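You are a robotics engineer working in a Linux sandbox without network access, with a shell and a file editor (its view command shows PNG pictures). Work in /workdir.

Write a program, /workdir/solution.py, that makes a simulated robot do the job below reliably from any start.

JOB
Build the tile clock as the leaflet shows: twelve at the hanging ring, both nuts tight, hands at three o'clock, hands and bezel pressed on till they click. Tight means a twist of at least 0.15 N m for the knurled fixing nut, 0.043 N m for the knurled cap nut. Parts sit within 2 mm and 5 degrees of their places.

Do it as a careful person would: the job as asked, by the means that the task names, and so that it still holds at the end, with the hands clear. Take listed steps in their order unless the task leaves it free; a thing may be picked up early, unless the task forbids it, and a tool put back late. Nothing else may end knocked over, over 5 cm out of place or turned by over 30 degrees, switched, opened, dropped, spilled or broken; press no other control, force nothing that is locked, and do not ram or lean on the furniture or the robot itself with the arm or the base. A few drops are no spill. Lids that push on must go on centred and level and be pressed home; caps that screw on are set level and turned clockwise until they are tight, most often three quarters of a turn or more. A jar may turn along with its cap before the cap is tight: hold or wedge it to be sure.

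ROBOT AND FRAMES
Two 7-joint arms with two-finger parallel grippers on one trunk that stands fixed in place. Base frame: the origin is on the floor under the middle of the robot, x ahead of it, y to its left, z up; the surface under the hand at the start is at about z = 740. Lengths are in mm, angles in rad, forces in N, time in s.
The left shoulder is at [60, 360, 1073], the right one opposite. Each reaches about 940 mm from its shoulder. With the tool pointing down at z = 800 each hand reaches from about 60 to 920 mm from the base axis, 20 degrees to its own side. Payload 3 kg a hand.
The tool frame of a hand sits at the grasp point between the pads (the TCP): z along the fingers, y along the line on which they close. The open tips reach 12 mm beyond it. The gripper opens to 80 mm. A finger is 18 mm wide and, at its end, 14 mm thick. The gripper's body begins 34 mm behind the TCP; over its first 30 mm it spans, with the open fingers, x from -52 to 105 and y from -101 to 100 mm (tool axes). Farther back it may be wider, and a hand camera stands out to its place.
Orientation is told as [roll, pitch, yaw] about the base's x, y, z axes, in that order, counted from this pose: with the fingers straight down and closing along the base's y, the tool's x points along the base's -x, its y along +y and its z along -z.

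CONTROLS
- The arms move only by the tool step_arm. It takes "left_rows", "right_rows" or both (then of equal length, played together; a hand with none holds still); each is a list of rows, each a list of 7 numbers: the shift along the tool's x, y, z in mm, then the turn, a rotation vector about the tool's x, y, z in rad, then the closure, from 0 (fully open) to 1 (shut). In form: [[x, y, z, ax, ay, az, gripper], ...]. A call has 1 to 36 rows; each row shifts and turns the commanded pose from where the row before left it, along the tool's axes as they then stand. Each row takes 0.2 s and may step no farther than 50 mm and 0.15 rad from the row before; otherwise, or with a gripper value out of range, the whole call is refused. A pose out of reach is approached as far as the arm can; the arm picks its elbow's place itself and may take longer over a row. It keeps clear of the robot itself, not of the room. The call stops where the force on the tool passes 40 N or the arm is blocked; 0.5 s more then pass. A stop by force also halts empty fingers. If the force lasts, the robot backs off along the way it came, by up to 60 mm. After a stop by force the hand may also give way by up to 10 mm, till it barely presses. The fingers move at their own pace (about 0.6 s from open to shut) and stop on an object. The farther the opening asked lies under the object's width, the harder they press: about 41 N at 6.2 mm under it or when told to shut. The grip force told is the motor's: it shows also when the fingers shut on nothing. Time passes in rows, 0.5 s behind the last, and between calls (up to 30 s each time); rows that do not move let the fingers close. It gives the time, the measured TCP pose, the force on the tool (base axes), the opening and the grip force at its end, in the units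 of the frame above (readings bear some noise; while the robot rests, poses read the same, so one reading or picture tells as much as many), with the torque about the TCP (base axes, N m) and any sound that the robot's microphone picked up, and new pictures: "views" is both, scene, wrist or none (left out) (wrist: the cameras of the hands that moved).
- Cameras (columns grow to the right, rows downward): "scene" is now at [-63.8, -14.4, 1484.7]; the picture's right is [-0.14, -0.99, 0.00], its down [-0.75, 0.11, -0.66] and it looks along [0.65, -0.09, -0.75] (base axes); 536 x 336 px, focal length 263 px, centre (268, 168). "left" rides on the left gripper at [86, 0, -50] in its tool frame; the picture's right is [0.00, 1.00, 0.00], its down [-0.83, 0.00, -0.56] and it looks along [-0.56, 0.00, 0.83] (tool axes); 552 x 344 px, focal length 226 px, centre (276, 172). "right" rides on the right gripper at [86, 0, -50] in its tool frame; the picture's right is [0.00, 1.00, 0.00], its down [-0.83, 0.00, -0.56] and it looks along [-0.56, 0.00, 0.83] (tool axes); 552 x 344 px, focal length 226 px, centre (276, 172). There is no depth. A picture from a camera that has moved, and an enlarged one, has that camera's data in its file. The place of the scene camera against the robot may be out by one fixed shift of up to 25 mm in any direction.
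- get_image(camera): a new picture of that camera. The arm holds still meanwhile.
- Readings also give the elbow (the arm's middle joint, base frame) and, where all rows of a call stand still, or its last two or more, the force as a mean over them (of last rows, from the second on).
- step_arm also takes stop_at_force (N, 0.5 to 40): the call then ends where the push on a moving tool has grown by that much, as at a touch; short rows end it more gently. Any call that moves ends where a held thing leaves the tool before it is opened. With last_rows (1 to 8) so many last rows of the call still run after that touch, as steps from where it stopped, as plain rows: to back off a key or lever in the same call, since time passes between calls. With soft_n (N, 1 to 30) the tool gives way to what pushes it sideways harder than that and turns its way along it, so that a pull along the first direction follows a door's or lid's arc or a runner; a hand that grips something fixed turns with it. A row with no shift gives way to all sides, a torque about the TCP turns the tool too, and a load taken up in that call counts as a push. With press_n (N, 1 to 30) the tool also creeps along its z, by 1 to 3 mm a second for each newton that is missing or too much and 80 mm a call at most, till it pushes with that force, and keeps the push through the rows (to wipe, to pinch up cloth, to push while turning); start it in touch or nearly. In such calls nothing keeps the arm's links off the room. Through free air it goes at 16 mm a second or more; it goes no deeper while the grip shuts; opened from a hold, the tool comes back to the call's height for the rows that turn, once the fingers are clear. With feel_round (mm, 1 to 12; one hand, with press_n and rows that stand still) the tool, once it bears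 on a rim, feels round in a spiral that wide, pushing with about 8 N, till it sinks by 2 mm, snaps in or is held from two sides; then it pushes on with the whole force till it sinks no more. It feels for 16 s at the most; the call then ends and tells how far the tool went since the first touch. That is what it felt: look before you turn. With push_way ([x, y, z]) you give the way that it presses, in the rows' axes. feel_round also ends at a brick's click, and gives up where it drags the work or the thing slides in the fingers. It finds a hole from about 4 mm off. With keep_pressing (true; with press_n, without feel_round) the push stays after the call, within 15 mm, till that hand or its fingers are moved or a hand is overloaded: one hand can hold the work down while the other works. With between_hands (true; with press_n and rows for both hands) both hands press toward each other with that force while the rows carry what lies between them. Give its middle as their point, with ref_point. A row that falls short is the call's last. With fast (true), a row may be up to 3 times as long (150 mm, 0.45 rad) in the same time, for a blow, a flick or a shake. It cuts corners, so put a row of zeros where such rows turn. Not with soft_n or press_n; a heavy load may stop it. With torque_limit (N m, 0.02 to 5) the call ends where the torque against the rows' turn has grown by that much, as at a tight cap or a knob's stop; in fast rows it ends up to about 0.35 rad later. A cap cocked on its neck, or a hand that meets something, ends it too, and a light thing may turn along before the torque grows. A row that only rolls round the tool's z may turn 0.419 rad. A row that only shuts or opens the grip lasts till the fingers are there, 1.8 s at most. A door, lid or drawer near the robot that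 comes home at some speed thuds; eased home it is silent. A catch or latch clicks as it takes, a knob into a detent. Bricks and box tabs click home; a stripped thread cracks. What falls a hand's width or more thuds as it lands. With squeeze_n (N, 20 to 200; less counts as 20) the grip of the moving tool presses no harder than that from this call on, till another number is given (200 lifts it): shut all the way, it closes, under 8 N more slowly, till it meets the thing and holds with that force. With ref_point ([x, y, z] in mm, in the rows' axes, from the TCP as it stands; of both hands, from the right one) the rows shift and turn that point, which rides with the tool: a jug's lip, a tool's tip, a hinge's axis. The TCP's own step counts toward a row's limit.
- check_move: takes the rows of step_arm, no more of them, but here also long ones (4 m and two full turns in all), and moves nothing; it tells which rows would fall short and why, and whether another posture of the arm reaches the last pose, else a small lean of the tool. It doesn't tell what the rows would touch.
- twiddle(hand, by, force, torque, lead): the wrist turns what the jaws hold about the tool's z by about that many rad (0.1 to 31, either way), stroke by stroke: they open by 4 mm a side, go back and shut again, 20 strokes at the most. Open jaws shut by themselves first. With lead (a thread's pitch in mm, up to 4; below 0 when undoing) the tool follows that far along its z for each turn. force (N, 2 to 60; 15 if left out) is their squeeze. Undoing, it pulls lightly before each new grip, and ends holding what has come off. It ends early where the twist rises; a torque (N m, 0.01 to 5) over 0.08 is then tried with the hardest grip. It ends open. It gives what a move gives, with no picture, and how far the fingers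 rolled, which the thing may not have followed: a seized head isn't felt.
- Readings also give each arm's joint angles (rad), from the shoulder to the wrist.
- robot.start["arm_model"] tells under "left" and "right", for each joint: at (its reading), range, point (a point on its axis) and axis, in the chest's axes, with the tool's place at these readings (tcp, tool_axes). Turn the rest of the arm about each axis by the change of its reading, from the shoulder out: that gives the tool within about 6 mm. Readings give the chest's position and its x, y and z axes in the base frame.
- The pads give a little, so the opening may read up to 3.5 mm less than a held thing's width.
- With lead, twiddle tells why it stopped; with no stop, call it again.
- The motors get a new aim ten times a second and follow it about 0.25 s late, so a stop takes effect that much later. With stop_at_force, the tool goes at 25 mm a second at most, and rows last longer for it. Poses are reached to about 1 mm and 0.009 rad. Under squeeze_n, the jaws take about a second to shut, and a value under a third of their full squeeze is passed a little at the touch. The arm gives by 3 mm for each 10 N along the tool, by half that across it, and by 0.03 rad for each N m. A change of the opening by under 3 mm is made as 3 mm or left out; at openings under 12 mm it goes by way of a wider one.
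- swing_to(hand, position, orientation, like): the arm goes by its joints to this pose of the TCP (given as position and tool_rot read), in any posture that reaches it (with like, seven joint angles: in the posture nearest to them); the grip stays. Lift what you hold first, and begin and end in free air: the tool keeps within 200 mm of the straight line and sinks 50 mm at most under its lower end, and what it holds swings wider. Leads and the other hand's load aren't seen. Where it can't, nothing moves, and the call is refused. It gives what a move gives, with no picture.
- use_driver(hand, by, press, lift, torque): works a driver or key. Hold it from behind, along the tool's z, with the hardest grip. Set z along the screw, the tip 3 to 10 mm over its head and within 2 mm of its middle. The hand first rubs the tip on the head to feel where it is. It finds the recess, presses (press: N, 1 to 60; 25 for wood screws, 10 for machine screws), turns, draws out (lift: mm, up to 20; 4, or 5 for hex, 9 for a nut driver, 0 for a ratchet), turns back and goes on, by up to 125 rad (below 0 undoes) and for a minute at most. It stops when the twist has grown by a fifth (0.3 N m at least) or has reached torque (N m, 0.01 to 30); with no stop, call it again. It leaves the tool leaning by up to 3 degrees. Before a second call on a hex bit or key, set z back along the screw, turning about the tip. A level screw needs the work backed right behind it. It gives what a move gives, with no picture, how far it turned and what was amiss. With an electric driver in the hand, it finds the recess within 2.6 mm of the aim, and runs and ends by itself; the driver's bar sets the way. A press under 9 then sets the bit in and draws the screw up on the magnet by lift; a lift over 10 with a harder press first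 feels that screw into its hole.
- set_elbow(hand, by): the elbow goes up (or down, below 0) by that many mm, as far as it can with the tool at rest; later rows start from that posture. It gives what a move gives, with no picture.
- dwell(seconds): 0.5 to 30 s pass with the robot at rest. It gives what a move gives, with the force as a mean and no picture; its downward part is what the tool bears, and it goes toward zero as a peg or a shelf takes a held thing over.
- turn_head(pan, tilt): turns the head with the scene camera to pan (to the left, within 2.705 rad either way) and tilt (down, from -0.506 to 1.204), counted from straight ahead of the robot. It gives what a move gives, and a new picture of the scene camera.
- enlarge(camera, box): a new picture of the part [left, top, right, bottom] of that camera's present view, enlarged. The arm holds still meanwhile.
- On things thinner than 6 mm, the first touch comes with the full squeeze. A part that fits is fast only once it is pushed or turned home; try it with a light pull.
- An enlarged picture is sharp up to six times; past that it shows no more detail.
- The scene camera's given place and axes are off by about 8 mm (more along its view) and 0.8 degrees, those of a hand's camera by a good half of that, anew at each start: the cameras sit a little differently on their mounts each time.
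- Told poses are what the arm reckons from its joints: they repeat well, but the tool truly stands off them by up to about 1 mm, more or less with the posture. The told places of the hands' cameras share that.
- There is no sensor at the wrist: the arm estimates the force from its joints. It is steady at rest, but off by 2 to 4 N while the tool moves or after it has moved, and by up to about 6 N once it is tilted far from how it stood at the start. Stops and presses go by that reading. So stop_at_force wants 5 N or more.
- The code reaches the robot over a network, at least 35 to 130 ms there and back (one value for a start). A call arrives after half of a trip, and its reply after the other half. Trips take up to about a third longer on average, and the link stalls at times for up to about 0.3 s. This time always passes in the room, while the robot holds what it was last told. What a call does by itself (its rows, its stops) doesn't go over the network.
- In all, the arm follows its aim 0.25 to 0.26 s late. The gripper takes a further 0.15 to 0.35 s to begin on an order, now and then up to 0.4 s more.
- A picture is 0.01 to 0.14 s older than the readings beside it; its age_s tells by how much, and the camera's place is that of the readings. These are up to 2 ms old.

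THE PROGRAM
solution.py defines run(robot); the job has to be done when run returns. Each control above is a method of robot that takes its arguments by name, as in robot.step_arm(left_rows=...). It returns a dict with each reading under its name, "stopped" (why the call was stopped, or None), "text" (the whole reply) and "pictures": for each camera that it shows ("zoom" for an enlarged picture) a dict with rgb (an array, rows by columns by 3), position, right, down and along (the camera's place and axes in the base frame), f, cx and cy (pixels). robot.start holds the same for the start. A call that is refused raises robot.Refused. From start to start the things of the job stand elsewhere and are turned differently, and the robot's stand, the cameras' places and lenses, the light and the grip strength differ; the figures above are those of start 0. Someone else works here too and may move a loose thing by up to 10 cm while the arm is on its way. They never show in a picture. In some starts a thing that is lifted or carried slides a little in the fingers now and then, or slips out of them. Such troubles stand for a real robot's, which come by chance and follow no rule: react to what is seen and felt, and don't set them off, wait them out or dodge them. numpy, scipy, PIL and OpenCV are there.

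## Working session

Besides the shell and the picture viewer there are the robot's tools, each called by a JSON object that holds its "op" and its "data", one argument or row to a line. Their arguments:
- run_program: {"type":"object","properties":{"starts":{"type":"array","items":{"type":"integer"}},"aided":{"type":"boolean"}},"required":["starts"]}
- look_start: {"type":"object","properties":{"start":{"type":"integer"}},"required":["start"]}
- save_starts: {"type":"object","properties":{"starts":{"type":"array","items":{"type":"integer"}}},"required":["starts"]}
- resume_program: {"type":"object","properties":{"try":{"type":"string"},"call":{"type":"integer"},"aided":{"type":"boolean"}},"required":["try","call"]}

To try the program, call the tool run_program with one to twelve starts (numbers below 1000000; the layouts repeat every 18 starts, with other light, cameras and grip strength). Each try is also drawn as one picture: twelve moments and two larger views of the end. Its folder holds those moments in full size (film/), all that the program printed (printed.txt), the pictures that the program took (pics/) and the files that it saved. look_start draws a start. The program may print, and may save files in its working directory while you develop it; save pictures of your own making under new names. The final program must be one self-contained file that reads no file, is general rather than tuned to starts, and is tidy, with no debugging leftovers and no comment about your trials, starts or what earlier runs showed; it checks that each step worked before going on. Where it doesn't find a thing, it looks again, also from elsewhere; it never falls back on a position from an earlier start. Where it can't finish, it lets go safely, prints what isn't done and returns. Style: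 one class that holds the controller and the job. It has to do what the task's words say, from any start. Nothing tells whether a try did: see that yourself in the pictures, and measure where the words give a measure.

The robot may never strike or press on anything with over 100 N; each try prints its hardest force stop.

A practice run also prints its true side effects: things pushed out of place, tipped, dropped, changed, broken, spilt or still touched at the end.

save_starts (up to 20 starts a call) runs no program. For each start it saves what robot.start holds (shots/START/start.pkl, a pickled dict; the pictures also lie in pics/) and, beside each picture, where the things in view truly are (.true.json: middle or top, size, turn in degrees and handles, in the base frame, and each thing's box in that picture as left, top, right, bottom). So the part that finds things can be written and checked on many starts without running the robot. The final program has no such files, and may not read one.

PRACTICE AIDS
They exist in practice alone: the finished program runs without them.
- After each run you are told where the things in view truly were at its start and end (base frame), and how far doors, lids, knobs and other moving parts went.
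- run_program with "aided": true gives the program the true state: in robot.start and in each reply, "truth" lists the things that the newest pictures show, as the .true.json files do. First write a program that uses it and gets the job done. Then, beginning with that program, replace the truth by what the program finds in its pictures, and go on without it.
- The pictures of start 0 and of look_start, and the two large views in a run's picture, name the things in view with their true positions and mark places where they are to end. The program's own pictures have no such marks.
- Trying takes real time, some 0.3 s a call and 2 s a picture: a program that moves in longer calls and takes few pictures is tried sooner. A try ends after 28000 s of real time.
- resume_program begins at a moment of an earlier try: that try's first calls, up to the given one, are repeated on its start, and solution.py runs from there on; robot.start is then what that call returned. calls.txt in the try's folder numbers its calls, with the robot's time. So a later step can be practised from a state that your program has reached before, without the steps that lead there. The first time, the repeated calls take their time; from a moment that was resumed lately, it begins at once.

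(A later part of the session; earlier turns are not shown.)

```bash
cd /workdir && sed -n 1,460p clock.py
```

```text
"""Builds the tile clock with two arms, guided by the hand cameras. Lengths in mm, angles in rad.

Every thing has a frame: a part's lies in the middle of its underside, the case's on the dial at the
spindle with x toward the hanging ring. Things are found by fitting their known edges to pictures.
"""
from itertools import product
from types import SimpleNamespace

import cv2
import numpy as np
from numpy.linalg import inv, norm
from scipy.ndimage import gaussian_filter, map_coordinates, maximum_filter
from scipy.optimize import least_squares
from scipy.spatial import cKDTree
from scipy.spatial.transform import Rotation

HANDS = ("left", "right")
SIDE = {"left": 1.0, "right": -1.0}
OTHER = {"left": "right", "right": "left"}
FINGERS_DOWN = np.diag([-1.0, 1.0, -1.0, 1.0])
FINGERTIP = 12.0
CAMERA_MOUNT = np.array([[0, -0.8268, -0.5625, 86], [1, 0, 0, 0], [0, -0.5625, 0.8268, -50], [0, 0, 0, 1]])
GREY, BRASS, WARMTH = np.array([[[0.33, 0.34, 0.33]], [[0.6, 0.4, 0]], [[1, 0, -1]]])
COLOUR = np.eye(3)

HOUR = np.pi / 6
DIAL_HEIGHT = 24.0
SPINDLE_HEIGHT = 37.0
THREAD_HEIGHT = 20.0
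TILE_HEIGHT = 9.93
NUMERALS = ("XII", "I", "II", "III", "IIII", "V", "VI", "VII", "VIII", "IX", "X", "XI")
STEPS = ("XII", "III", "VI", "IX", "I", "II", "IIII", "V", "VII", "VIII", "X", "XI",
         "disc", "washer", "fixing nut", "bezel", "hour hand", "minute hand", "cap nut")
# For each letter: the width of its cell, and each stroke's place at the top, place at the foot and width.
LETTERS = {"I": (4.4, [(0, 0, 2.5)]),
           "V": (11.0, [(-3.6, 0, 2.5), (3.8, 0, 1.4)]),
           "X": (11.0, [(-3.6, 3.6, 2.5), (3.8, -3.8, 1.4)])}


# -------------------------------------------------------------------- frames

def frame(x=0.0, y=0.0, z=0.0, yaw=0.0):
    c, s = np.cos(yaw), np.sin(yaw)
    return np.array([[c, -s, 0, x], [s, c, 0, y], [0, 0, 1, z], [0, 0, 0, 1]], float)


def twist(six):
    """The frame for a shift and a rotation vector."""
    pose = frame(*six[:3])
    pose[:3, :3] = Rotation.from_rotvec(six[3:]).as_matrix()
    return pose


def untwist(pose):
    return np.r_[pose[:3, 3], Rotation.from_matrix(pose[:3, :3]).as_rotvec()]


def carry(pose, points):
    return np.asarray(points, float) @ pose[:3, :3].T + pose[:3, 3]


def wrap(angle):
    return (angle + np.pi) % (2 * np.pi) - np.pi


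def heading(pose):
    return np.arctan2(-pose[0, 1], pose[1, 1])


def turns(count):
    return np.arange(count) * 2 * np.pi / count


def upright(x, y, z, yaw=0.0, lean=0.0):
    """A tool pose; a positive lean points the fingers away from the camera's side."""
    return frame(x, y, z, yaw) @ FINGERS_DOWN @ twist([0, 0, 0, 0, -lean, 0])


def at_height(pose, z):
    return frame(z=z - pose[2, 3]) @ pose


def level(pose):
    return frame(*pose[:3, 3], heading(pose))


def tilt(pose):
    return np.arccos(min(abs(pose[2, 2]), 1))


def resting(pose):
    """A measured pose, made level unless the thing clearly lies aslant."""
    return level(pose) if tilt(pose) < 0.05 else pose


def apart(a, b):
    return norm(a[:2, 3] - b[:2, 3])


def surest(fits, margin=0.0):
    """Of some fits, each a share of agreeing edges and a pose, the first that is within a margin of the best."""
    fits = list(fits)
    best = max(share for share, _ in fits)
    return next(fit for fit in fits if fit[0] >= best - margin)


def grid(xs, ys, zs):
    return np.array(list(product(xs, ys, zs)), float)


# -------------------------------------------------------------------- shapes

def line_edges(a, b, z, spacing, drop=0.0):
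    """Edges are rows of point, normal toward the darker side, tangent and depth of the wall below."""
    a, b = np.asarray(a, float), np.asarray(b, float)
    length = norm(b - a)
    dx, dy = (b - a) / length
    inset = min(2 / length, 0.35)
    along = np.linspace(inset, 1 - inset, max(2, int(length / spacing)))
    return np.array([[*(a + t * (b - a)), z, dy, -dx, 0, dx, dy, 0, drop] for t in along])


def polygon_edges(corners, z, spacing, drop=0.0):
    """An anticlockwise polygon is bright inside, a clockwise one dark."""
    return np.vstack([line_edges(a, b, z, spacing, drop) for a, b in zip(corners, np.roll(corners, -1, 0))])


def circle_edges(radius, z, drop=0.0, count=48, sign=1):
    c, s, o = np.cos(turns(count)), np.sin(turns(count)), np.zeros(count)
    return np.c_[radius * c, radius * s, o + z, sign * c, sign * s, o, -s, c, o, o + drop]


def moved(pose, edges):
    turn = pose[:3, :3].T
    return np.c_[carry(pose, edges[:, :3]), edges[:, 3:6] @ turn, edges[:, 6:9] @ turn, edges[:, 9]]


def wedge(inner, outer, gap):
    """Corners of one hour's sector between two distances from the spindle, a gap short of its borders."""
    near, far = np.array([inner, outer]) * np.tan(HOUR / 2) - gap / np.cos(HOUR / 2)
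    return np.array([[inner, -near], [outer, -far], [outer, far], [inner, near]]) - [65, 0]


def strokes(numeral):
    """The raised strokes of a numeral as clockwise polygons."""
    left = sum(LETTERS[letter][0] for letter in numeral) / 2
    for letter in numeral:
        cell, bars = LETTERS[letter]
        for top, foot, width in bars:
            top, foot, half = left - cell / 2 - top, left - cell / 2 - foot, width / 2
            yield np.array([[-3, foot + half], [18, top + half], [18, top - half], [-3, foot - half]], np.float32)
        left -= cell


def inked(numeral, points):
    return np.any([[cv2.pointPolygonTest(stroke, point, True) > -0.1 for point in points[:, :2].tolist()]
                   for stroke in strokes(numeral)], axis=0)


def numeral_edges(numeral):
    edges = np.vstack([polygon_edges(stroke, TILE_HEIGHT, 3.5, -0.55) for stroke in strokes(numeral)])
    return edges[~inked(numeral, edges[:, :2] - 1.2 * edges[:, 3:5])]


def pointer_edges(bore, *half_outline):
    """The edges of a clock hand from the radius of its bore and one side of its blade, tail first."""
    side = np.array(half_outline, float)
    blade = polygon_edges(np.vstack([side * [1, -1], side[-2::-1]]), 1.5, 2.5, 1.5)
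    hub = circle_edges(7.5, 5, 5)
    return [blade[np.abs(blade[:, 0]) > 12], hub[np.abs(hub[:, 1]) > 3], circle_edges(bore, 5, 0, 20, -1)]


def thing(edges, colour, yaws, body=None, grain=3.0, **more):
    """How a thing looks, the turns in which it is sought, and the points of its body that the hands must miss."""
    return SimpleNamespace(edges=edges, colour=colour, yaws=np.array(yaws, float), round=len(yaws) == 1,
                           body=edges[:, :3] if body is None else body, grain=grain, **more)


def tile(hour):
    numeral = numeral_edges(NUMERALS[hour])
    return thing(np.vstack([TILE_FACE, polygon_edges(TILE, TILE_HEIGHT, 3, TILE_HEIGHT), numeral]), GREY, turns(36),
                 np.vstack([TILE_FACE[:, :3], grid((-12, 0, 12), (-5, 5), (TILE_HEIGHT,))]), marks=numeral,
                 handles=[(x, y, TILE_HEIGHT) for x, y in ((3, 0), (16, 10), (16, -10), (-14, 0))],
                 ink=inked(NUMERALS[hour], FACE_POINTS), rise=10, top=TILE_HEIGHT,
                 seat=frame(yaw=-hour * HOUR) @ frame(65, 0, -4), entry=4, catch=0, drop=1.7, width=50,
                 grips=[upright(0, aside, FINGERTIP + tips, yaw) for aside, tips in ((0, 5), (7, 5), (-7, 5), (0, 7.3))
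                        for yaw in (-np.pi / 2, np.pi / 2)])


def spindle_part(edges, rest, seat, catch, width, top, tips, hour=None, **more):
    """A part that rests on the board and goes over the spindle, where it catches some way above its seat.

    tips is the fingertips' height over its underside.
    """
    mouth = THREAD_HEIGHT if seat < THREAD_HEIGHT else SPINDLE_HEIGHT
    return thing(np.vstack(edges), COLOUR, [0] if hour is None else turns(90), grain=1.2, rest=frame(*rest),
                 seat=frame(z=seat, yaw=-(hour or 0) * HOUR), entry=mouth - seat, catch=catch,
                 drop=catch + 1.7 if catch else 6, width=width, rise=16, top=top, handles=[(0, 0, top)],
                 grips=[upright(0, 0, FINGERTIP + tips, yaw) for yaw in turns(12 if hour is None else 2)], **more)


def tint(radius, z, least, most):
    """A circle on a part's top, and the range of its colour from blue (-1) to brass (1)."""
    return SimpleNamespace(points=circle_edges(radius, z)[:, :3], least=least, most=most)


TILE = wedge(40.15, 89.83, 1.75)
TILE_FACE = polygon_edges(TILE, TILE_HEIGHT, 3)
FACE_POINTS = grid(np.arange(-2, 17, 0.5), np.arange(-13, 13.1, 0.5), (TILE_HEIGHT + 0.3,))
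POCKET = moved(frame(65), polygon_edges(wedge(39.2, 90.6, 1.0)[::-1], 0, 5))
POCKET[POCKET[:, 0] < 39.3, 2] = -0.3
RIM = circle_edges(99.35, 0.2, 0, 96)
RING = moved(frame(124.35, 0, -12.9), np.vstack([circle_edges(13.65, 0, 0, 24)[np.r_[:9, 16:24]],
                                                 circle_edges(8.6, 0, 0, 16, -1)]))
BEZEL_PIECES = [carry(frame(yaw=yaw), grid((84, 105), (-10, 10), (-3, 18))) for yaw in turns(36)]
SLOPE = np.array([[1, 0, 0.55, -5], [0, 1, 0, 0], [0, 0, 1, 0], [0, 0, 0, 1]])
THINGS = {
    "tile": thing(TILE_FACE, GREY, turns(36)),
    **{numeral: tile(hour) for hour, numeral in enumerate(NUMERALS)},
    "disc": spindle_part([circle_edges(29, 2.3, 2.3, 72), circle_edges(5.4, 8, 0, 16, -1)],
                         (7.4, 62.1, 16), 0, 0, 24, 8, 3.2, tint=tint(20, 2.3, -1, 0)),
    "washer": spindle_part([circle_edges(11, 3), circle_edges(5.4, 3, 0, 24, -1)],
                           (0, 0, 17), 8, 0, 22, 3, -0.5, tint=tint(8.2, 3, -0.13, 0.22)),
    "fixing nut": spindle_part([circle_edges(11.7, 7), circle_edges(5, 7, 0, 24, -1)],
                               (48, 0.2, 14), 11, 9, 24, 7, 1.0, tint=tint(8.5, 7, 0.2, 1),
                               thread=SimpleNamespace(pitch=1.5, squeeze=20, torque=0.15, last_squeeze=40)),
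    "hour hand": spindle_part(pointer_edges(2.9, (-16.7, 4.3), (-7.5, 2.6), (8, 2.3), (39.6, 1.7), (39.7, 4.8), (44.7, 6.5),
                                            (50.4, 2.3), (58.4, 0)), (83.6, 76.4, 18), 20, 1, 15, 5, 0.7, hour=3),
    "minute hand": spindle_part(pointer_edges(2, (-16.9, 3.5), (-7.5, 2.2), (8, 1.9), (70.1, 1.2), (70.2, 3), (73.3, 4),
                                              (77.7, 1.5), (83, 0)), (103.9, 38.5, 18), 25, 1, 15, 5, 0.7, hour=0),
    "cap nut": spindle_part([circle_edges(7, 9, 9)], (94, 0.4, 13.5), 30, 4.3, 14, 12, 2.5, tint=tint(4, 11, 0.2, 1),
                            thread=SimpleNamespace(pitch=0.7, squeeze=15, torque=0.06, last_squeeze=24)),
    "bezel": thing(np.vstack([circle_edges(85.9, 10.7, 0, 144, -1), circle_edges(101.7, 14.7, 0, 72)]), WARMTH, [0],
                   np.vstack([circle_edges(r, z, 0, 72)[:, :3] for r, z in ((87, 14), (95, 17), (104, 14))]),
                   seat=frame(z=-4), entry=12, catch=1.2, drop=8.5, width=18, rise=14, top=17, handles=[(-95, 0, 17)],
                   grips=[frame(yaw=place) @ upright(95, 0, FINGERTIP + 4.5, yaw)
                          for place in turns(18) for yaw in (-np.pi / 2, np.pi / 2)]),
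    "case": thing(RIM, BRASS, [0],
                  np.vstack([circle_edges(107, -4, 0, 96), RING, *[circle_edges(r, 0, 0, r // 2) for r in range(20, 101, 16)],
                             *[circle_edges(r, z, 0, 8) for r, z in ((5, 8), (5, 16), (3, 25), (2, SPINDLE_HEIGHT))]])[:, :3],
                  handles=[(0, 0, 31)]),
    "board": thing(polygon_edges([(-27.5, -21.3), (195, -21.3), (195, 101.8), (-27.5, 101.8)], 10, 5),
                   np.array([[1.0, 0, 0]]), np.linspace(-1.4, 1.4, 57), handles=[(58, 36, 10)]),
    "leaflet": thing(line_edges((0, 216), (0, -216), 0, 8), GREY, np.linspace(-0.4, 0.4, 41),
                     carry(SLOPE, grid((0,), np.linspace(-221, 221, 31), np.arange(0, 270, 12))),
                     zone=(frame(850, -50), (170, 150))),
    "wall": thing(line_edges((0, 200), (0, -200), 0, 8), GREY, np.linspace(-0.4, 0.4, 21),
                  grid((-5,), np.arange(-400, 401, 25), np.arange(20, 400, 40)), 6,
                  zone=(frame(600, 560, 0, np.pi / 2), (170, 0))),
}
ON_BOARD = [name for name in STEPS if hasattr(THINGS[name], "rest")]
POINTERS = ("hour hand", "minute hand")
PEGS = [carry(THINGS[name].rest, circle_edges(7, 0, 0, 8)[:, :3]) for name in ON_BOARD] + [
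    carry(THINGS[name].rest, grid((x,), (-9, 0, 9), (0,))) for name, x in zip(POINTERS, (39, 57))]
THINGS["board"].body = np.vstack([THINGS["board"].body, grid(range(-12, 190, 16), range(-6, 100, 16), (10,)), *PEGS])


def hand_boxes(opening):
    """Half of the hand, on the side of its positive y, as the low and high corners of a few boxes."""
    half = opening / 2
    return np.array([[(-9, half, -10), (9, half + 14, FINGERTIP)], [(-11, half, -22), (11, half + 28, -10)],
                     [(-14, half, -34), (14, half + 60, -22)], [(-31, 0, -108), (31, 103, -34)],
                     [(-53, 0, -108), (0, 26, -34)], [(30, 0, -100), (112, 20, -40)], [(-80, 0, -260), (80, 80, -108)]])


# Heights of the tool over the table: for carrying and close looks, and for looking over the whole table.
HOVER, OVERVIEW = 100.0, 340.0
ATTEMPTS = 10
PARKED = {"left": upright(420, 340, 1080), "right": upright(420, -500, 1080)}
STATIONS = (("left", 660, 230), ("left", 400, 230), ("right", 660, -280), ("right", 400, -280),
            ("right", 520, -480), ("right", 560, -60), ("left", 300, 60), ("left", 540, 300))
# Views of the dial for calibrating a camera: turn, lean, and how far the camera stands back and above.
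CALIBRATION = ((0, 0, 130, 200), (-1.9, 0, 120, 180), (1.2, 0, 120, 180),
               (1.2, 0.5, 180, 160), (0, -0.3, 60, 170), (0, 0, 110, 125))


class ClockBuilder:
    """A step that goes wrong raises RuntimeError; the part is then sought afresh and the step is tried again."""

    def __init__(self, robot):
        self.robot = robot
        self.now = robot.start
        self.lens = {hand: robot.start["pictures"][hand] for hand in HANDS}
        self.mount = {hand: CAMERA_MOUNT for hand in HANDS}
        self.closure = {hand: 0.0 for hand in HANDS}
        self.hand = "left"
        self.heights = {hand: 740.0 for hand in HANDS}
        self.surveyed = False
        self.snapped = False  # whether the part in work has been heard to snap home
        self.places = {}  # where each loose thing was last seen
        self.fitted = {}  # the parts that are in the clock, in the case's frame
        self.load = None  # the name of the part in the working hand
        self.held = None  # that part's pose in the tool's frame
        self.attempt = 0  # how often the step in work has gone wrong
        self.balked = []  # tool poses at which the part in work could not be gripped

    # ---------------------------------------------------------------- the arms

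    def act(self, control, **args):
        reply = getattr(self.robot, control)(**args)
        if "left_position" in reply:
            self.now = reply
        self.snapped |= any(word in str(reply.get("heard")) for word in ("snap", "click"))
        return reply

    def tool(self):
        pose = frame(*self.now[self.hand + "_position"])
        pose[:3, :3] = Rotation.from_euler("xyz", self.now[self.hand + "_tool_rot"]).as_matrix()
        return pose @ FINGERS_DOWN

    @property
    def table(self):
        """The table's height as the working arm reckons it."""
        return self.heights[self.hand]

    def opening(self):
        return self.now[self.hand + "_gripper_width"]

    @staticmethod
    def shoulder(hand):
        return np.array([60.0, 360.0 * SIDE[hand], 1073.0])

    def bearing(self, hand, pose):
        dx, dy = pose[:2, 3] - self.shoulder(hand)[:2]
        return np.arctan2(dy, dx)

    def wrist_turn(self, hand, pose):
        """How far the last joint stands from the middle of its range."""
        return wrap(heading(pose) - self.bearing(hand, pose) + SIDE[hand] * np.pi / 4)

    def reach(self, hand, pose):
        """How much farther the arm could stretch; the wrist joint sits on a circle behind the tool."""
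        axis = pose[:3, 2]
        way = self.shoulder(hand) - pose[:3, 3] + 220 * axis
        along = way @ axis
        return 706 - np.hypot(along, norm(way - along * axis) - 88)

    def everything(self):
        return {**self.places, **{name: self.places["case"] @ pose for name, pose in self.fitted.items()}}

    def obstacles(self, without=(), above=0.0):
        points = np.vstack([[[0, 0, 3000]]] + [carry(pose, THINGS[name].body)
                                               for name, pose in self.everything().items() if name not in without])
        return points[points[:, 2] > above]

    @staticmethod
    def clearance(pose, opening, obstacles, load=None):
        """The least distance of some points from the hand and from the box round a load's points."""
        points = carry(inv(pose), obstacles)
        mirrored = np.c_[points[:, 0], np.abs(points[:, 1]), points[:, 2]]
        gaps = [np.maximum(low - mirrored, mirrored - high) for low, high in hand_boxes(opening)]
        if load is not None:
            gaps.append(np.maximum(load.min(0) - points, points - load.max(0)))
        return norm(np.maximum(gaps, 0), axis=2).min()

    def grounded(self, pose, opening):
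        """Whether the hand would run into the table; its fingertips may just meet it."""
        upward = pose[2, :3] * [1, -np.sign(pose[2, 1]), 1]
        heights = pose[2, 3] - self.table + (hand_boxes(opening) * upward).min(1).sum(1)
        return heights[0] < -3 or heights[1:].min() < 4

    def strain(self, hand, pose, opening, obstacles):
        """Small for a comfortable pose; infinite for one out of reach or too close to something."""
        reach, wrist = self.reach(hand, pose), 2.75 - abs(self.wrist_turn(hand, pose))
        if reach <= 0 or wrist <= 0 or self.grounded(pose, opening) or apart(pose, PARKED[OTHER[hand]]) < 240:
            return np.inf
        room = self.clearance(pose, opening, obstacles) - 1.5
        if room <= 0:
            return np.inf
        balked = sum(apart(pose, other) < 8 and abs(np.sin(heading(pose) - heading(other))) < 0.6 for other in self.balked)
        return 30 / (reach + 5) + max(reach - 320, 0) / 40 + 0.5 / (wrist + 0.1) + 5 / (room + 1) + 4 * balked

    def between(self, start, goal, step):
        """Poses from start to goal that turn the way round which the wrist allows."""
        ends = []
        for pose in (start, goal):
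            yaw = self.wrist_turn(self.hand, pose) + self.bearing(self.hand, pose) - SIDE[self.hand] * np.pi / 4
            ends.append(np.r_[pose[:3, 3], yaw, untwist(inv(upright(0, 0, 0, yaw)) @ pose)[3:]])
        change = ends[1] - ends[0]
        count = int(max(norm(change[:3]) / step, norm(change[3:]) / 0.13)) + 1
        return [upright(*p[:4]) @ twist(np.r_[0, 0, 0, p[4:]]) for p in np.linspace(*ends, count + 1)[1:]]

    def play(self, steps, **options):
        rows = [[*map(float, step), self.closure[self.hand]] for step in steps]
        return self.act("step_arm", **{self.hand + "_rows": rows}, **options)["stopped"]

    def stay(self, count, **options):
        return self.play(np.zeros((count, 6)), **options)

    def move(self, *goals, step=45.0, **options):
        """Goes through the goals in straight lines; tells why it was stopped, if it was."""
        poses = [self.tool()]
        for goal in goals:
            poses += self.between(poses[-1], goal, step)
        for first in range(1, len(poses), 36):
            way = [self.tool()] + poses[first:first + 36]
            stopped = self.play([untwist(inv(a) @ b) for a, b in zip(way, way[1:])], **options)
            if stopped:
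                return stopped
        return None

    def go(self, *goals, **options):
        stopped = self.move(*goals, **options)
        if stopped or norm(self.tool()[:3, 3] - goals[-1][:3, 3]) > 20:
            raise RuntimeError(stopped or "the arm fell short")

    def off_table(self, pose):
        """A tool pose, raised if need be to where the fingertips just clear the table."""
        return at_height(pose, max(pose[2, 3], self.table + FINGERTIP + 0.8))

    def lower(self, goal):
        """Goes on gently until it is at the goal or touches something; tells how far short it ended."""
        self.move(self.off_table(goal), step=5, stop_at_force=7)
        return self.tool()[2, 3] - goal[2, 3]

    def sink(self, depth):
        """Goes straight down by as much, past light touches, until the load bears."""
        goal = frame(z=-depth) @ self.tool()
        for _ in range(3):
            before = self.tool()[2, 3]
            if self.lower(at_height(self.tool(), goal[2, 3])) < 2.5 or before - self.tool()[2, 3] < 0.6:
                return

    def rise(self):
        pose = self.tool()
        if pose[2, 3] < self.table + HOVER - 5:
            self.go(at_height(pose, self.table + HOVER), step=15)

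    def settle(self, goal, point=(0, 0, 0)):
        """Nudges the tool until a point that rides with it stands where it would with the tool at the goal."""
        for tolerance in (0.35, 0.4, 0.5, 0.6, 0.7):
            error = carry(goal, point) - carry(self.tool(), point)
            off = np.abs(error) > tolerance * np.array([1, 1, 1.6])
            if not off.any():
                return
            nudge = off * np.sign(error) * np.clip(np.abs(error), 0.55, 3)
            self.play([np.r_[nudge @ self.tool()[:3, :3], 0, 0, 0]])

    def posture(self, pose):
        """Joint angles for a tool pose with the elbow straight up, where it keeps clear of the wall."""
        upper, fore, axis = np.hypot(316, 82.5), np.hypot(384, 82.5), pose[:3, 2]
        bearing = self.bearing(self.hand, pose @ frame(z=-207))
        outward = np.array([np.cos(bearing), np.sin(bearing), 0])
        pitch = np.arctan2(-axis @ outward, -axis[2])
        wrist = pose[:3, 3] - 207 * axis - self.shoulder(self.hand)
        out, up = wrist @ outward - 88 * np.cos(pitch), wrist[2] + 88 * np.sin(pitch)
        span = min(np.hypot(out, up), upper + fore - 1)
        shoulder = np.arctan2(out, up) - np.arccos((upper ** 2 + span ** 2 - fore ** 2) / (2 * upper * span)) - 0.255
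        elbow = np.arccos((span ** 2 - upper ** 2 - fore ** 2) / (2 * upper * fore)) + 0.467
        return [-SIDE[self.hand] * bearing, shoulder, 0, elbow, 0, np.pi - shoulder - elbow + pitch,
                SIDE[self.hand] * self.wrist_turn(self.hand, pose) - np.pi / 4]

    def swing(self, pose):
        stopped = self.act("swing_to", hand=self.hand, position=pose[:3, 3].tolist(), like=self.posture(pose),
                           orientation=Rotation.from_matrix((pose @ FINGERS_DOWN)[:3, :3]).as_euler("xyz").tolist())["stopped"]
        if stopped:
            raise RuntimeError(stopped)

    def travel(self, goal):
        """Takes the empty hand over to a pose, in short swings, at the lowest height that clears everything."""
```

```bash
cd /workdir && sed -n 460,900p clock.py
```

```text
        """Takes the empty hand over to a pose, in short swings, at the lowest height that clears everything."""
        obstacles = self.obstacles()
        sag = min(70 * self.now[self.hand + "_joint angles"][2] ** 2, 80)  # while a swivelled elbow comes upright
        for height in self.table + HOVER + sag + np.array([0, 30, 60, 100, 160, 240]):
            start, end = (at_height(pose, max(height, pose[2, 3])) for pose in (self.tool(), goal))
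            way = self.between(start, end, 25)
            if all(self.clearance(pose, self.opening(), obstacles) > 6 for pose in way):
                break
        if start[2, 3] > self.tool()[2, 3] + 5:
            self.go(start, step=15)
        for leg in np.array_split(way, norm(end[:3, 3] - start[:3, 3]) // 180 + 1):
            self.swing(leg[-1])
        if end[2, 3] > goal[2, 3] + 5:
            self.go(goal)

    def convey(self, goal):
        """Carries the load to above a pose, low over whatever lies below it, so that it has not far to fall."""
        start, obstacles, body = self.tool(), self.obstacles([self.load]), THINGS[self.load].body
        droop = 25 if self.load == "bezel" else 0
        load = carry(self.held, np.vstack([body, body * [1, 1, 0] - [0, 0, droop]]))
        floor = self.table + 11 + start[2, 3] - carry(start, load)[:, 2].min()

        def lowest(pose):
            z = self.table + 160
            while z > floor and self.clearance(at_height(pose, z - 2), self.opening(), obstacles, load) > 6:
                z -= 2
            return z

        way = [start] + self.between(start, at_height(goal, start[2, 3]), 20)
        self.go(*map(at_height, way, maximum_filter([lowest(pose) for pose in way], 3)), step=25)

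    def jaws(self, opening, squeeze=200):
        self.closure[self.hand] = float(np.clip(1 - opening / 80, 0, 1))
        self.stay(2, squeeze_n=squeeze)

    def park(self):
        if apart(self.tool(), PARKED[self.hand]) > 20:
            self.rise()
            self.travel(PARKED[self.hand])

    def use(self, hand):
        """Makes a hand the working one and takes the other out of its way."""
        self.hand = OTHER[hand]
        self.park()
        self.hand = hand

    def nearer_hand(self, pose):
        return min(HANDS, key=lambda hand: apart(frame(*self.shoulder(hand)), pose))

    # ---------------------------------------------------------------- the cameras

    def look(self, points=None, margin=0.0):
        """A picture from the working hand's camera, enlarged round the points where some are given."""
        tool = self.tool()
        if points is None:
            picture = self.act("get_image", camera=self.hand)["pictures"][self.hand]
        else:
            lens = self.lens[self.hand]
            size = np.array(lens["rgb"].shape[1::-1], float)
            points = np.vstack([points + shift for shift in grid((-margin, margin), (-margin, margin), (0,))])
            uv = np.clip(self.project({**lens, "eye": tool @ self.mount[self.hand]}, points), 0, size)
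            half = size / 2 * np.clip(np.max(np.ptp(uv, axis=0) / size), 1 / 6, 0.99)
            middle = np.clip((uv.min(0) + uv.max(0)) / 2, half, size - half)
            box = np.r_[middle - half, middle + half].tolist()
            picture = self.act("enlarge", camera=self.hand, box=box)["pictures"]["zoom"]
        axes = np.array([picture["right"], picture["down"], picture["along"]], float).T
        tool[:3, :3] = Rotation.from_matrix(axes @ CAMERA_MOUNT[:3, :3].T).as_matrix()
        view = {**picture, "tool": tool, "eye": tool @ self.mount[self.hand]}
        half = self.opening() / 2
        tip = grid((-10.5, 10.5), (half - 1.5, half + 16), (-12, 12.5))
        root = np.vstack([tip[tip[:, 2] < 0], grid((-14, 14), (half + 12, half + 62), (-36,))])
        return self.covered(view, [carry(tool, solid * [1, side, 1]) for solid in (tip, root) for side in (1, -1)])

    def look_at(self, name, pose, margin):
        return self.look(carry(pose, THINGS[name].edges[:, :3]), margin)

    def covered(self, view, solids):
        """The view with the pixels blanked that some convex solids hide."""
        mask = np.zeros(view["rgb"].shape[:2], np.uint8)
        for corners in solids:
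            cv2.fillConvexPoly(mask, cv2.convexHull(np.rint(self.project(view, corners)).astype(np.int32)), 1)
        pixels = view["pixels"] if "pixels" in view else gaussian_filter(view["rgb"].astype(float), (0.9, 0.9, 0))
        return {**view, "pixels": np.where(mask[..., None], np.nan, pixels)}

    @staticmethod
    def project(view, points):
        seen = carry(inv(view["eye"]), points)
        return seen[..., :2] / np.maximum(seen[..., 2:], 1.0) * view["f"] + [view["cx"] - 0.5, view["cy"] - 0.5]

    @staticmethod
    def sample(view, colour, uv):
        """Layers of weighted colour at some pixels; with a single layer, edges count by their sign."""
        layers = np.moveaxis(view["pixels"] @ colour.T, 2, 0)
        return np.array([map_coordinates(layer, [uv[..., 1], uv[..., 0]], order=1, cval=np.nan) for layer in layers])

    def search(self, view, shape, pose, half):
        """Scores and poses, best first, at which a shape shows within half of a level pose."""
        edges, grain = shape.edges, shape.grain
        size = int(norm(edges[:, :2], axis=1).max() / grain) + 2
        xs, ys = (np.arange(-n, n + 1) * grain for n in np.ceil(np.broadcast_to(half, 2) / grain) + size)
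        plane = np.dstack([*np.meshgrid(xs, ys), np.full((len(ys), len(xs)), np.median(edges[:, 2]))])
        plan = self.sample(view, shape.colour, self.project(view, carry(pose, plane)))
        dy, dx = np.nan_to_num(np.gradient(plan, axis=(1, 2)))
        power = min(len(plan), 2)
        field = np.sum((-dx - 1j * dy) ** power, 0) / np.sum(dx * dx + dy * dy + 16, 0) ** (power / 2)
        field = cv2.GaussianBlur(np.dstack([field.real, field.imag]).astype(np.float32), (0, 0), 0.8)
        scores = []
        for yaw in shape.yaws:
            turned = moved(frame(yaw=yaw), edges)
            normals = (turned[:, 3] + 1j * turned[:, 4]) ** power / len(edges)
            columns, rows = np.rint(turned[:, :2] / grain).astype(int).T + size
            pattern = np.zeros((2 * size + 1, 2 * size + 1, 2), np.float32)
            np.add.at(pattern, (rows, columns), np.c_[normals.real, normals.imag])
            scores.append(cv2.matchTemplate(field, pattern, cv2.TM_CCORR))
        best, which = np.max(scores, 0), np.argmax(scores, 0)
        peaks = zip(*np.nonzero((best == maximum_filter(best, size)) & (best > 0.2)))
        return [(best[r, c], pose @ frame(xs[c + size], ys[r + size], 0, shape.yaws[which[r, c]]))
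                for r, c in sorted(peaks, key=lambda peak: -best[peak])]

    def match(self, view, shape, pose, span):
        """Where the picture changes most steeply across each edge, within span mm of its expected place.

        A wall that faces the camera is taken at its foot.
        """
        edges = shape.edges.copy()
        eye = carry(inv(pose), view["eye"][:3, 3])
        edges[:, 2] -= edges[:, 9] * (np.sum((eye - edges[:, :3]) * edges[:, 3:6], 1) > 0)
        placed = moved(pose, edges)
        uv = self.project(view, placed[:, :3])
        along, outward = (self.project(view, placed[:, :3] + 0.1 * way) - uv for way in (placed[:, 6:9], placed[:, 3:6]))
        across = along[:, ::-1] * [1, -1] / np.maximum(norm(along, axis=1, keepdims=True), 1e-9)
        across *= np.sign(np.sum(outward * across, 1, keepdims=True))
        scale = view["f"] / np.maximum(carry(inv(view["eye"]), placed[:, :3])[:, 2], 1.0)
        reach = np.clip(span * np.median(scale), 2.5, 60)
        steps = np.arange(-reach - 1, reach + 1.25, 0.5)
        profile = self.sample(view, shape.colour, uv[:, None] + steps[:, None] * across[:, None])
        fall = profile[..., :-2] - profile[..., 2:]
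        fall = fall[0] if len(fall) == 1 else norm(fall, axis=0)
        shown = ~np.isnan(fall).any(1)
        fall = np.nan_to_num(fall)
        peak = np.clip(fall.argmax(1), 1, fall.shape[1] - 2)
        before, top, after = (fall[np.arange(len(fall)), peak + k] for k in (-1, 0, 1))
        offset = steps[peak + 1] + 0.25 * (before - after) / np.minimum(before - 2 * top + after, -1e-6)
        found = shown & (top > 3) & (top >= before) & (top >= after)
        return SimpleNamespace(points=edges[found, :3], uv=(uv + offset[:, None] * across)[found],
                               across=across[found], scale=scale[found], shown=shown.sum())

    def misses(self, view, pose, matched):
        """How far, in mm, a posed thing's edges lie from where they were matched."""
        return np.sum((self.project(view, carry(pose, matched.points)) - matched.uv) * matched.across, 1) / matched.scale

    @staticmethod
    def softened(misses, scale):
        return np.sign(misses) * np.sqrt(np.log1p((misses / scale) ** 2))

    def fit(self, views, shape, pose, slack, spans=(3, 1.5, 0.7)):
        """Fits a shape's edges to pictures; slack is the play sideways, in height, in tilt and in turn.

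        Gives the share of the edges in sight that agree, in the worst of the pictures, and the pose.
        """
        slack = np.array(slack, float)[[0, 0, 1, 2, 2, 3]]
        change = np.zeros(6)
        for span in spans:
            pairs = [(view, self.match(view, shape, pose @ twist(change * slack), span)) for view in views]

            def misses(x):
                return np.concatenate([self.misses(view, pose @ twist(x * slack), matched) for view, matched in pairs])

            weight = 4 / np.sqrt(16 + len(misses(change)))
            change = least_squares(lambda x: np.r_[weight * self.softened(misses(x), 0.05 + span / 8), x],
                                   change, max_nfev=15).x
        pose = pose @ twist(change * slack)
        return min(np.sum(np.abs(self.misses(view, pose, matched)) < 0.25 + 0.7 / matched.scale)
                   / max(matched.shown, len(shape.edges) / 4) for view, matched in pairs), pose

    def spot(self, view, name, guess, half, astray=False):
        """The best fit of a thing within half of a guess; one that has gone astray may lie higher, lower or aslant."""
        shape = THINGS[name]
        starts = [guess] + [pose for _, pose in self.search(view, shape, level(guess), half)[:2]]
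        slack = (*((10, 10, 0.1) if astray else (4, 0.5, 0.005)), 0.001 if shape.round else 0.1)
        spans = (10, 5, 2.5, 1.2, 0.7) if astray and name == "bezel" else (3, 1.5, 0.7)
        return surest(self.fit([view], shape, start, slack, spans) for start in starts)

    def identify(self, view, kind, pose):
        """The name of the thing at a pose, or None: a tile goes by its numeral, a nut by its colour."""
        if kind in ("tile", *NUMERALS):
            face = self.sample(view, GREY, self.project(view, carry(pose, FACE_POINTS)))[0]
            if np.isnan(face).any() or face.std() < 3:
                return None
            likeness = {numeral: -np.corrcoef(face, THINGS[numeral].ink)[0, 1] for numeral in NUMERALS}
            numeral = max(likeness, key=likeness.get)
            return numeral if likeness[numeral] > 0.7 else None
        if kind in POINTERS:
            return max(POINTERS, key=lambda name: self.fit([view], THINGS[name], pose, (1, 1, 0.01, 0.02), (1.5, 0.7))[0])
        if hasattr(THINGS[kind], "tint"):
            expected = THINGS[kind].tint
            red, _, blue = self.sample(view, COLOUR, self.project(view, carry(pose, expected.points)))
            shades = ((red - blue) / (red + blue + 1))[red < 245]
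            if len(shades) > 30 and not expected.least < np.median(shades) < expected.most:
                return None
        return kind

    # ---------------------------------------------------------------- finding things

    def landmark(self):
        """The round thing that tells where the middle of the case is."""
        return "disc" if "disc" in self.fitted else "case"

    def dial(self, view, case):
        """The case's edges as they show in a view, with the parts fitted so far."""
        sight = carry(inv(case), view["eye"][:3, 3]) - RIM[:, :3]
        behind_tiles = (np.sum(sight * RIM[:, 3:6], 1) < -1.1 * sight[:, 2]) & bool(self.fitted)
        under_bezel = "disc" in self.fitted and apart(self.everything().get("bezel", case), case) < 100
        edges = [RING] if under_bezel else [RING, RIM[~behind_tiles]]
        for hour, numeral in enumerate(NUMERALS):
            if numeral in self.fitted:
                edges.append(moved(self.fitted[numeral], THINGS[numeral].marks[::3]))
            else:
                beside = [NUMERALS[(hour + step) % 12] in self.fitted for step in (1, -1)]
                hidden = beside[0] & (POCKET[:, 4] > 0.9) | beside[1] & (POCKET[:, 4] < -0.9)
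                edges.append(moved(frame(yaw=-hour * HOUR), POCKET[~hidden]))
        return thing(np.vstack(edges), BRASS, turns(12))

    def fit_case(self, view, guess, spans=(2.5, 1.2, 0.7)):
        if self.mount[self.hand] is CAMERA_MOUNT:
            share, pose = self.sweep_dial(view, guess)
        else:
            share, pose = self.fit([view], self.dial(view, guess), guess, (5, 0.5, 0.001, 0.05), spans)
        return share, level(pose)

    def sweep_dial(self, view, guess):
        """Fits the dial freely, for a camera whose place is not yet known well enough to trust distances."""
        dial = thing(self.dial(view, guess).edges, BRASS, (-0.03, -0.015, 0, 0.015, 0.03), grain=1.5)
        starts = [found for rise in range(-20, 21, 4) for found in self.search(view, dial, frame(z=rise) @ guess, 30)[:1]]
        return self.fit([view], dial, surest(starts or [(0, guess)])[1], (5, 5, 0.02, 0.03), (4, 2, 1))

    def spot_case(self, view, guess):
        """The best fit of the case near a guess of its middle; the hanging ring tells its turn."""
        middle = level(self.spot(view, self.landmark(), guess, 20)[1])
        poses = [pose for _, pose in self.search(view, thing(RING, BRASS, turns(360), grain=1.5), middle, 0)]
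        if self.fitted or not poses:
            poses.append(frame(*middle[:3, 3], heading(self.places.get("case", middle))))
        return surest(self.fit_case(view, pose @ frame(yaw=turn), (4, 2, 1)) for pose in poses for turn in (0, -0.05, 0.05))

    def recognise(self, kind, guess, astray):
        """Takes a closer look at a likely spot; gives the name of the thing there, or None, and its pose."""
        view = self.look_at(kind, guess, 30 if kind == "case" else 15)
        share, pose = self.spot_case(view, guess) if kind == "case" else self.spot(view, kind, guess, 10, astray)
        sure = share > (0.68 if kind == "bezel" else 0.55 if astray else 0.5)
        return self.identify(view, kind, pose) if sure else None, pose

    def scan(self, wanted, astray=False, near=None):
        """Seeks things in one picture, a wide one or one enlarged round a place; gives those that are still wanted."""
        view, wanted = self.look() if near is None else self.look(near[None, :3, 3], 160), list(wanted)
        middle = frame(*(view["tool"] if near is None else near)[:2, 3], self.table)
        half = 1.25 * (view["tool"][2, 3] - self.table) if near is None else 110
        kinds = {name: "tile" if name in NUMERALS else name for name in wanted}
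        for kind in dict.fromkeys(kinds.values()):
            shape = THINGS[self.landmark() if kind == "case" else kind]
            if hasattr(shape, "zone"):
                for score, pose in self.search(view, shape, at_height(shape.zone[0], self.table), shape.zone[1])[:1]:
                    if score > 0.75:
                        self.places[kind] = pose
                        wanted.remove(kind)
                continue
            floors = [DIAL_HEIGHT] if kind == "case" else [0, 15, 30, 45] if astray else [0]
            guesses = [(score - (0 if near is None else apart(guess, near) / 600), guess) for floor in floors
                       for score, guess in self.search(view, shape, frame(z=floor) @ middle, half)]
            alike = NUMERALS if kind == "tile" else ON_BOARD if kind in ON_BOARD else ()
            known = [pose for name, pose in self.everything().items() if name in alike and name not in wanted]
            chances = 4 if astray else 2
            for _, guess in sorted(guesses, key=lambda found: -found[0]):
                if not chances or kind not in [kinds[name] for name in wanted]:
                    break
                if all(self.off_sight(view, guess[:3, 3], pose[:3, 3]) > 8 for pose in known):
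                    name, pose = self.recognise(kind, guess, astray)
                    known.append(guess)
                    if name in wanted:
                        self.note(name, pose)
                        wanted.remove(name)
                    else:
                        chances -= 1
        return wanted

    @staticmethod
    def off_sight(view, target, point):
        """How far a point lies from the line of sight to a target."""
        sight = target - view["eye"][:3, 3]
        return norm(np.cross(point - target, sight)) / norm(sight)

    def find(self, wanted, astray=False):
        """Seeks things from one station after another; gives those that were not found."""
        for hand, x, y in STATIONS:
            if wanted:
                self.use(hand)
                self.travel(upright(x, y, self.table + OVERVIEW))
                wanted = self.scan(wanted, astray)
        return wanted

    def viewpoint(self, middle, turn, lean, back, above):
        """A tool pose with the camera on a thing, drawn back to where the arm reaches it and has room."""
        yaw = self.bearing(self.hand, middle) + turn * SIDE[self.hand]
        pose = upright(0, 0, 0, yaw, lean)
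        pose[:3, 3] = middle[:3, 3] + carry(frame(yaw=yaw), (-back, 0, above)) - carry(pose, CAMERA_MOUNT[:3, 3])
        homeward = frame(*carry(frame(yaw=self.bearing(self.hand, middle)), (-10, 0, 3)))
        obstacles = self.obstacles()
        for _ in range(40):
            if self.reach(self.hand, pose) < 10 or self.clearance(pose, 80, obstacles) < 15:
                pose = homeward @ pose
        return pose

    def pinpoint(self, name):
        """Measures a stray part from two sides, as one picture tells little of its height; tells whether they agree."""
        if name not in STEPS or name == "bezel":
            return True
        part, pose, views = THINGS[name], self.places[name], []
        self.use(self.nearer_hand(pose))
        for turn in np.array([0.7, -0.7]) + (0, -0.9, 0.7)[self.attempt % 3]:
            self.travel(self.viewpoint(pose, turn, 0, 85, 140))
            views.append(self.look_at(name, pose, 20))
        pose = self.spot(views[0], name, pose, 15, astray=True)[1]
        sight = views[0]["eye"][:3, 3] - pose[:3, 3]
        leans = [level(pose) @ twist([0, 0, 0, *lean, 0]) for lean in ((0.4, 0), (-0.4, 0), (0, 0.4), (0, -0.4))]
        starts = [frame(*sight * rise / sight[2]) @ start for start in (pose, *leans) for rise in range(-12, 13, 4)]
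        share, pose = surest(self.fit(views, part, start, (3, 3, 0.15, 0.001 if part.round else 0.1)) for start in starts)
        if share > 0.5:
            self.note(name, pose)
        return share > 0.5

    def look_round(self, name, place, closely):
        """Seeks a thing from three sides of a place, beginning with another side each time; tells whether it is found."""
        self.use(self.nearer_hand(place))
        self.jaws(80)
        for turn, above in np.roll(((0, 260), (-1.5, 220), (1.2, 220)), 1 - self.attempt, axis=0):
            self.travel(self.viewpoint(place, turn, 0, 0.5 * above, above))
            if not self.scan([name], name in STEPS, place if closely else None) and self.pinpoint(name):
                return True
        return False

    def seek(self, name):
        """Finds a thing afresh: round where it was last seen, then from all stations.

        A part that has fallen by the case may lean on it or hide behind it, so the case is drawn away from there.
        """
        if name in self.places:
            last = at_height(self.places[name], self.table)
            if name in STEPS and self.look_round(name, last, True):
                return
            if name in STEPS and self.draw_case_from(name) and self.look_round(name, last, True):
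                return
            if self.look_round(name, last, False):
                return
        if self.find([name], name in STEPS) or not self.pinpoint(name):
            raise RuntimeError(f"the {name} is nowhere to be seen")

    def calibrate(self):
        """Finds how the working hand's camera sits on its mount, and the table's height, from views of the dial."""
        case, pairs = at_height(self.places["case"], self.table + DIAL_HEIGHT), []
        self.jaws(80)
        for station in CALIBRATION:
            self.travel(self.viewpoint(case, *station))
            view = self.look_at("case", case, 5)
            share, pose = self.sweep_dial(view, case)
            if share > 0.6:
                pairs.append((view, self.match(view, self.dial(view, pose), pose, 1)))
        if len(pairs) < 4:
            raise RuntimeError("too few views of the dial")

        def misses(x):
            off = [self.misses({**view, "eye": view["tool"] @ CAMERA_MOUNT @ twist(x[:6])}, case @ twist(x[6:12]), matched)
                   - x[12] / matched.scale for view, matched in pairs]
            return np.r_[0.3 * self.softened(np.concatenate(off), 0.3), x[:3] / 8, x[3:6] / 0.01, x[8] / 5, x[9:11] / 0.003]

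        x = least_squares(misses, np.zeros(13), x_scale="jac").x
        self.mount[self.hand] = CAMERA_MOUNT @ twist(x[:6])
        self.places["case"] = level(case @ twist(x[6:12]))
        self.heights[self.hand] = self.places["case"][2, 3] - DIAL_HEIGHT

    def track_case(self):
        """Measures the case afresh from where the hand is; gives the picture."""
        case = self.places["case"]
        view = self.look_at("case", case, 10)
        if self.load:
            body = THINGS[self.load].body
            solids = BEZEL_PIECES if self.load == "bezel" else [np.vstack([body + [0, 0, 2], body - [0, 0, 12]])]
            view = self.covered(view, carry(view["tool"] @ self.held, solids))
        share, pose = self.fit_case(view, at_height(case, self.table + DIAL_HEIGHT))
        if share < 0.5:
            share, pose = self.spot_case(view, at_height(case, self.table + DIAL_HEIGHT))
        if share < 0.5:
            raise RuntimeError("the case is not where it was")
        self.places["case"] = pose
        return view

    # ---------------------------------------------------------------- handling parts

    def plan(self, name, source, target):
        """The easiest way to take a part from one pose to another: strain, hand, grip and the pose it ends in."""
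        part, options = THINGS[name], []
        around, beside = (self.obstacles([name, "case", *self.fitted] if apart(pose, self.seat(name)) < 6 else [name],
                                         above=pose[2, 3] + 2) for pose in (source, target))
        for hand in HANDS:
            picks = [self.strain(hand, resting(source) @ grip, part.width + 10, around) for grip in part.grips]
            puts = [self.strain(hand, target @ grip, part.width + 7, beside) for grip in part.grips]
            pairs = [(np.argmin(picks), np.argmin(puts))] if part.round else [(k, k) for k in range(len(picks))]
            options += [SimpleNamespace(strain=picks[a] + puts[b] + 6 * (a > 1 and not part.round), hand=hand, grip=part.grips[a],
                                        end=target @ part.grips[b] @ inv(part.grips[a])) for a, b in pairs]
        return min(options, key=lambda option: option.strain)

    def seat(self, name):
        return self.places["case"] @ THINGS[name].seat

    def riders(self, name):
        """The things that move when one is pushed over the table."""
        if name == "board":
            return [part for part in ON_BOARD if part in self.places
                    and apart(self.places[part], self.places[name] @ THINGS[part].rest) < 5]
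        return list(self.fitted) if name == "case" else []

    def room(self, name, above=0.0):
        """A function that tells how far a thing at some pose would lie from all the others that reach above a height."""
        others = cKDTree(self.obstacles([name, *self.riders(name)], above)[:, :2])
        return lambda pose: others.query(carry(pose, THINGS[name].body)[:, :2])[0].min()

    def slide_goal(self, name, strain, farthest):
        """The near spot of least strain to which a thing can be pushed in a straight line, or None."""
        start = level(self.places[name])
        room = self.room(name, start[2, 3] + 4 if name in STEPS else 0)
        least, options = min(room(start) - 0.5, 10), []
        for yaw in turns(16):
            for length in np.arange(10, farthest + 1, 10):
                spot = frame(length * np.cos(yaw), length * np.sin(yaw)) @ start
                if room(spot) < least:
                    break
                options.append((strain(spot) + length / 40, spot))
        cost, spot = min(options, key=lambda option: option[0], default=(np.inf, None))
        return spot if cost < np.inf else None

    def slide(self, name, spot):
        """Drags a thing over the table: the case by its spindle, a flat thing under the shut fingertips."""
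        if spot is None:
```

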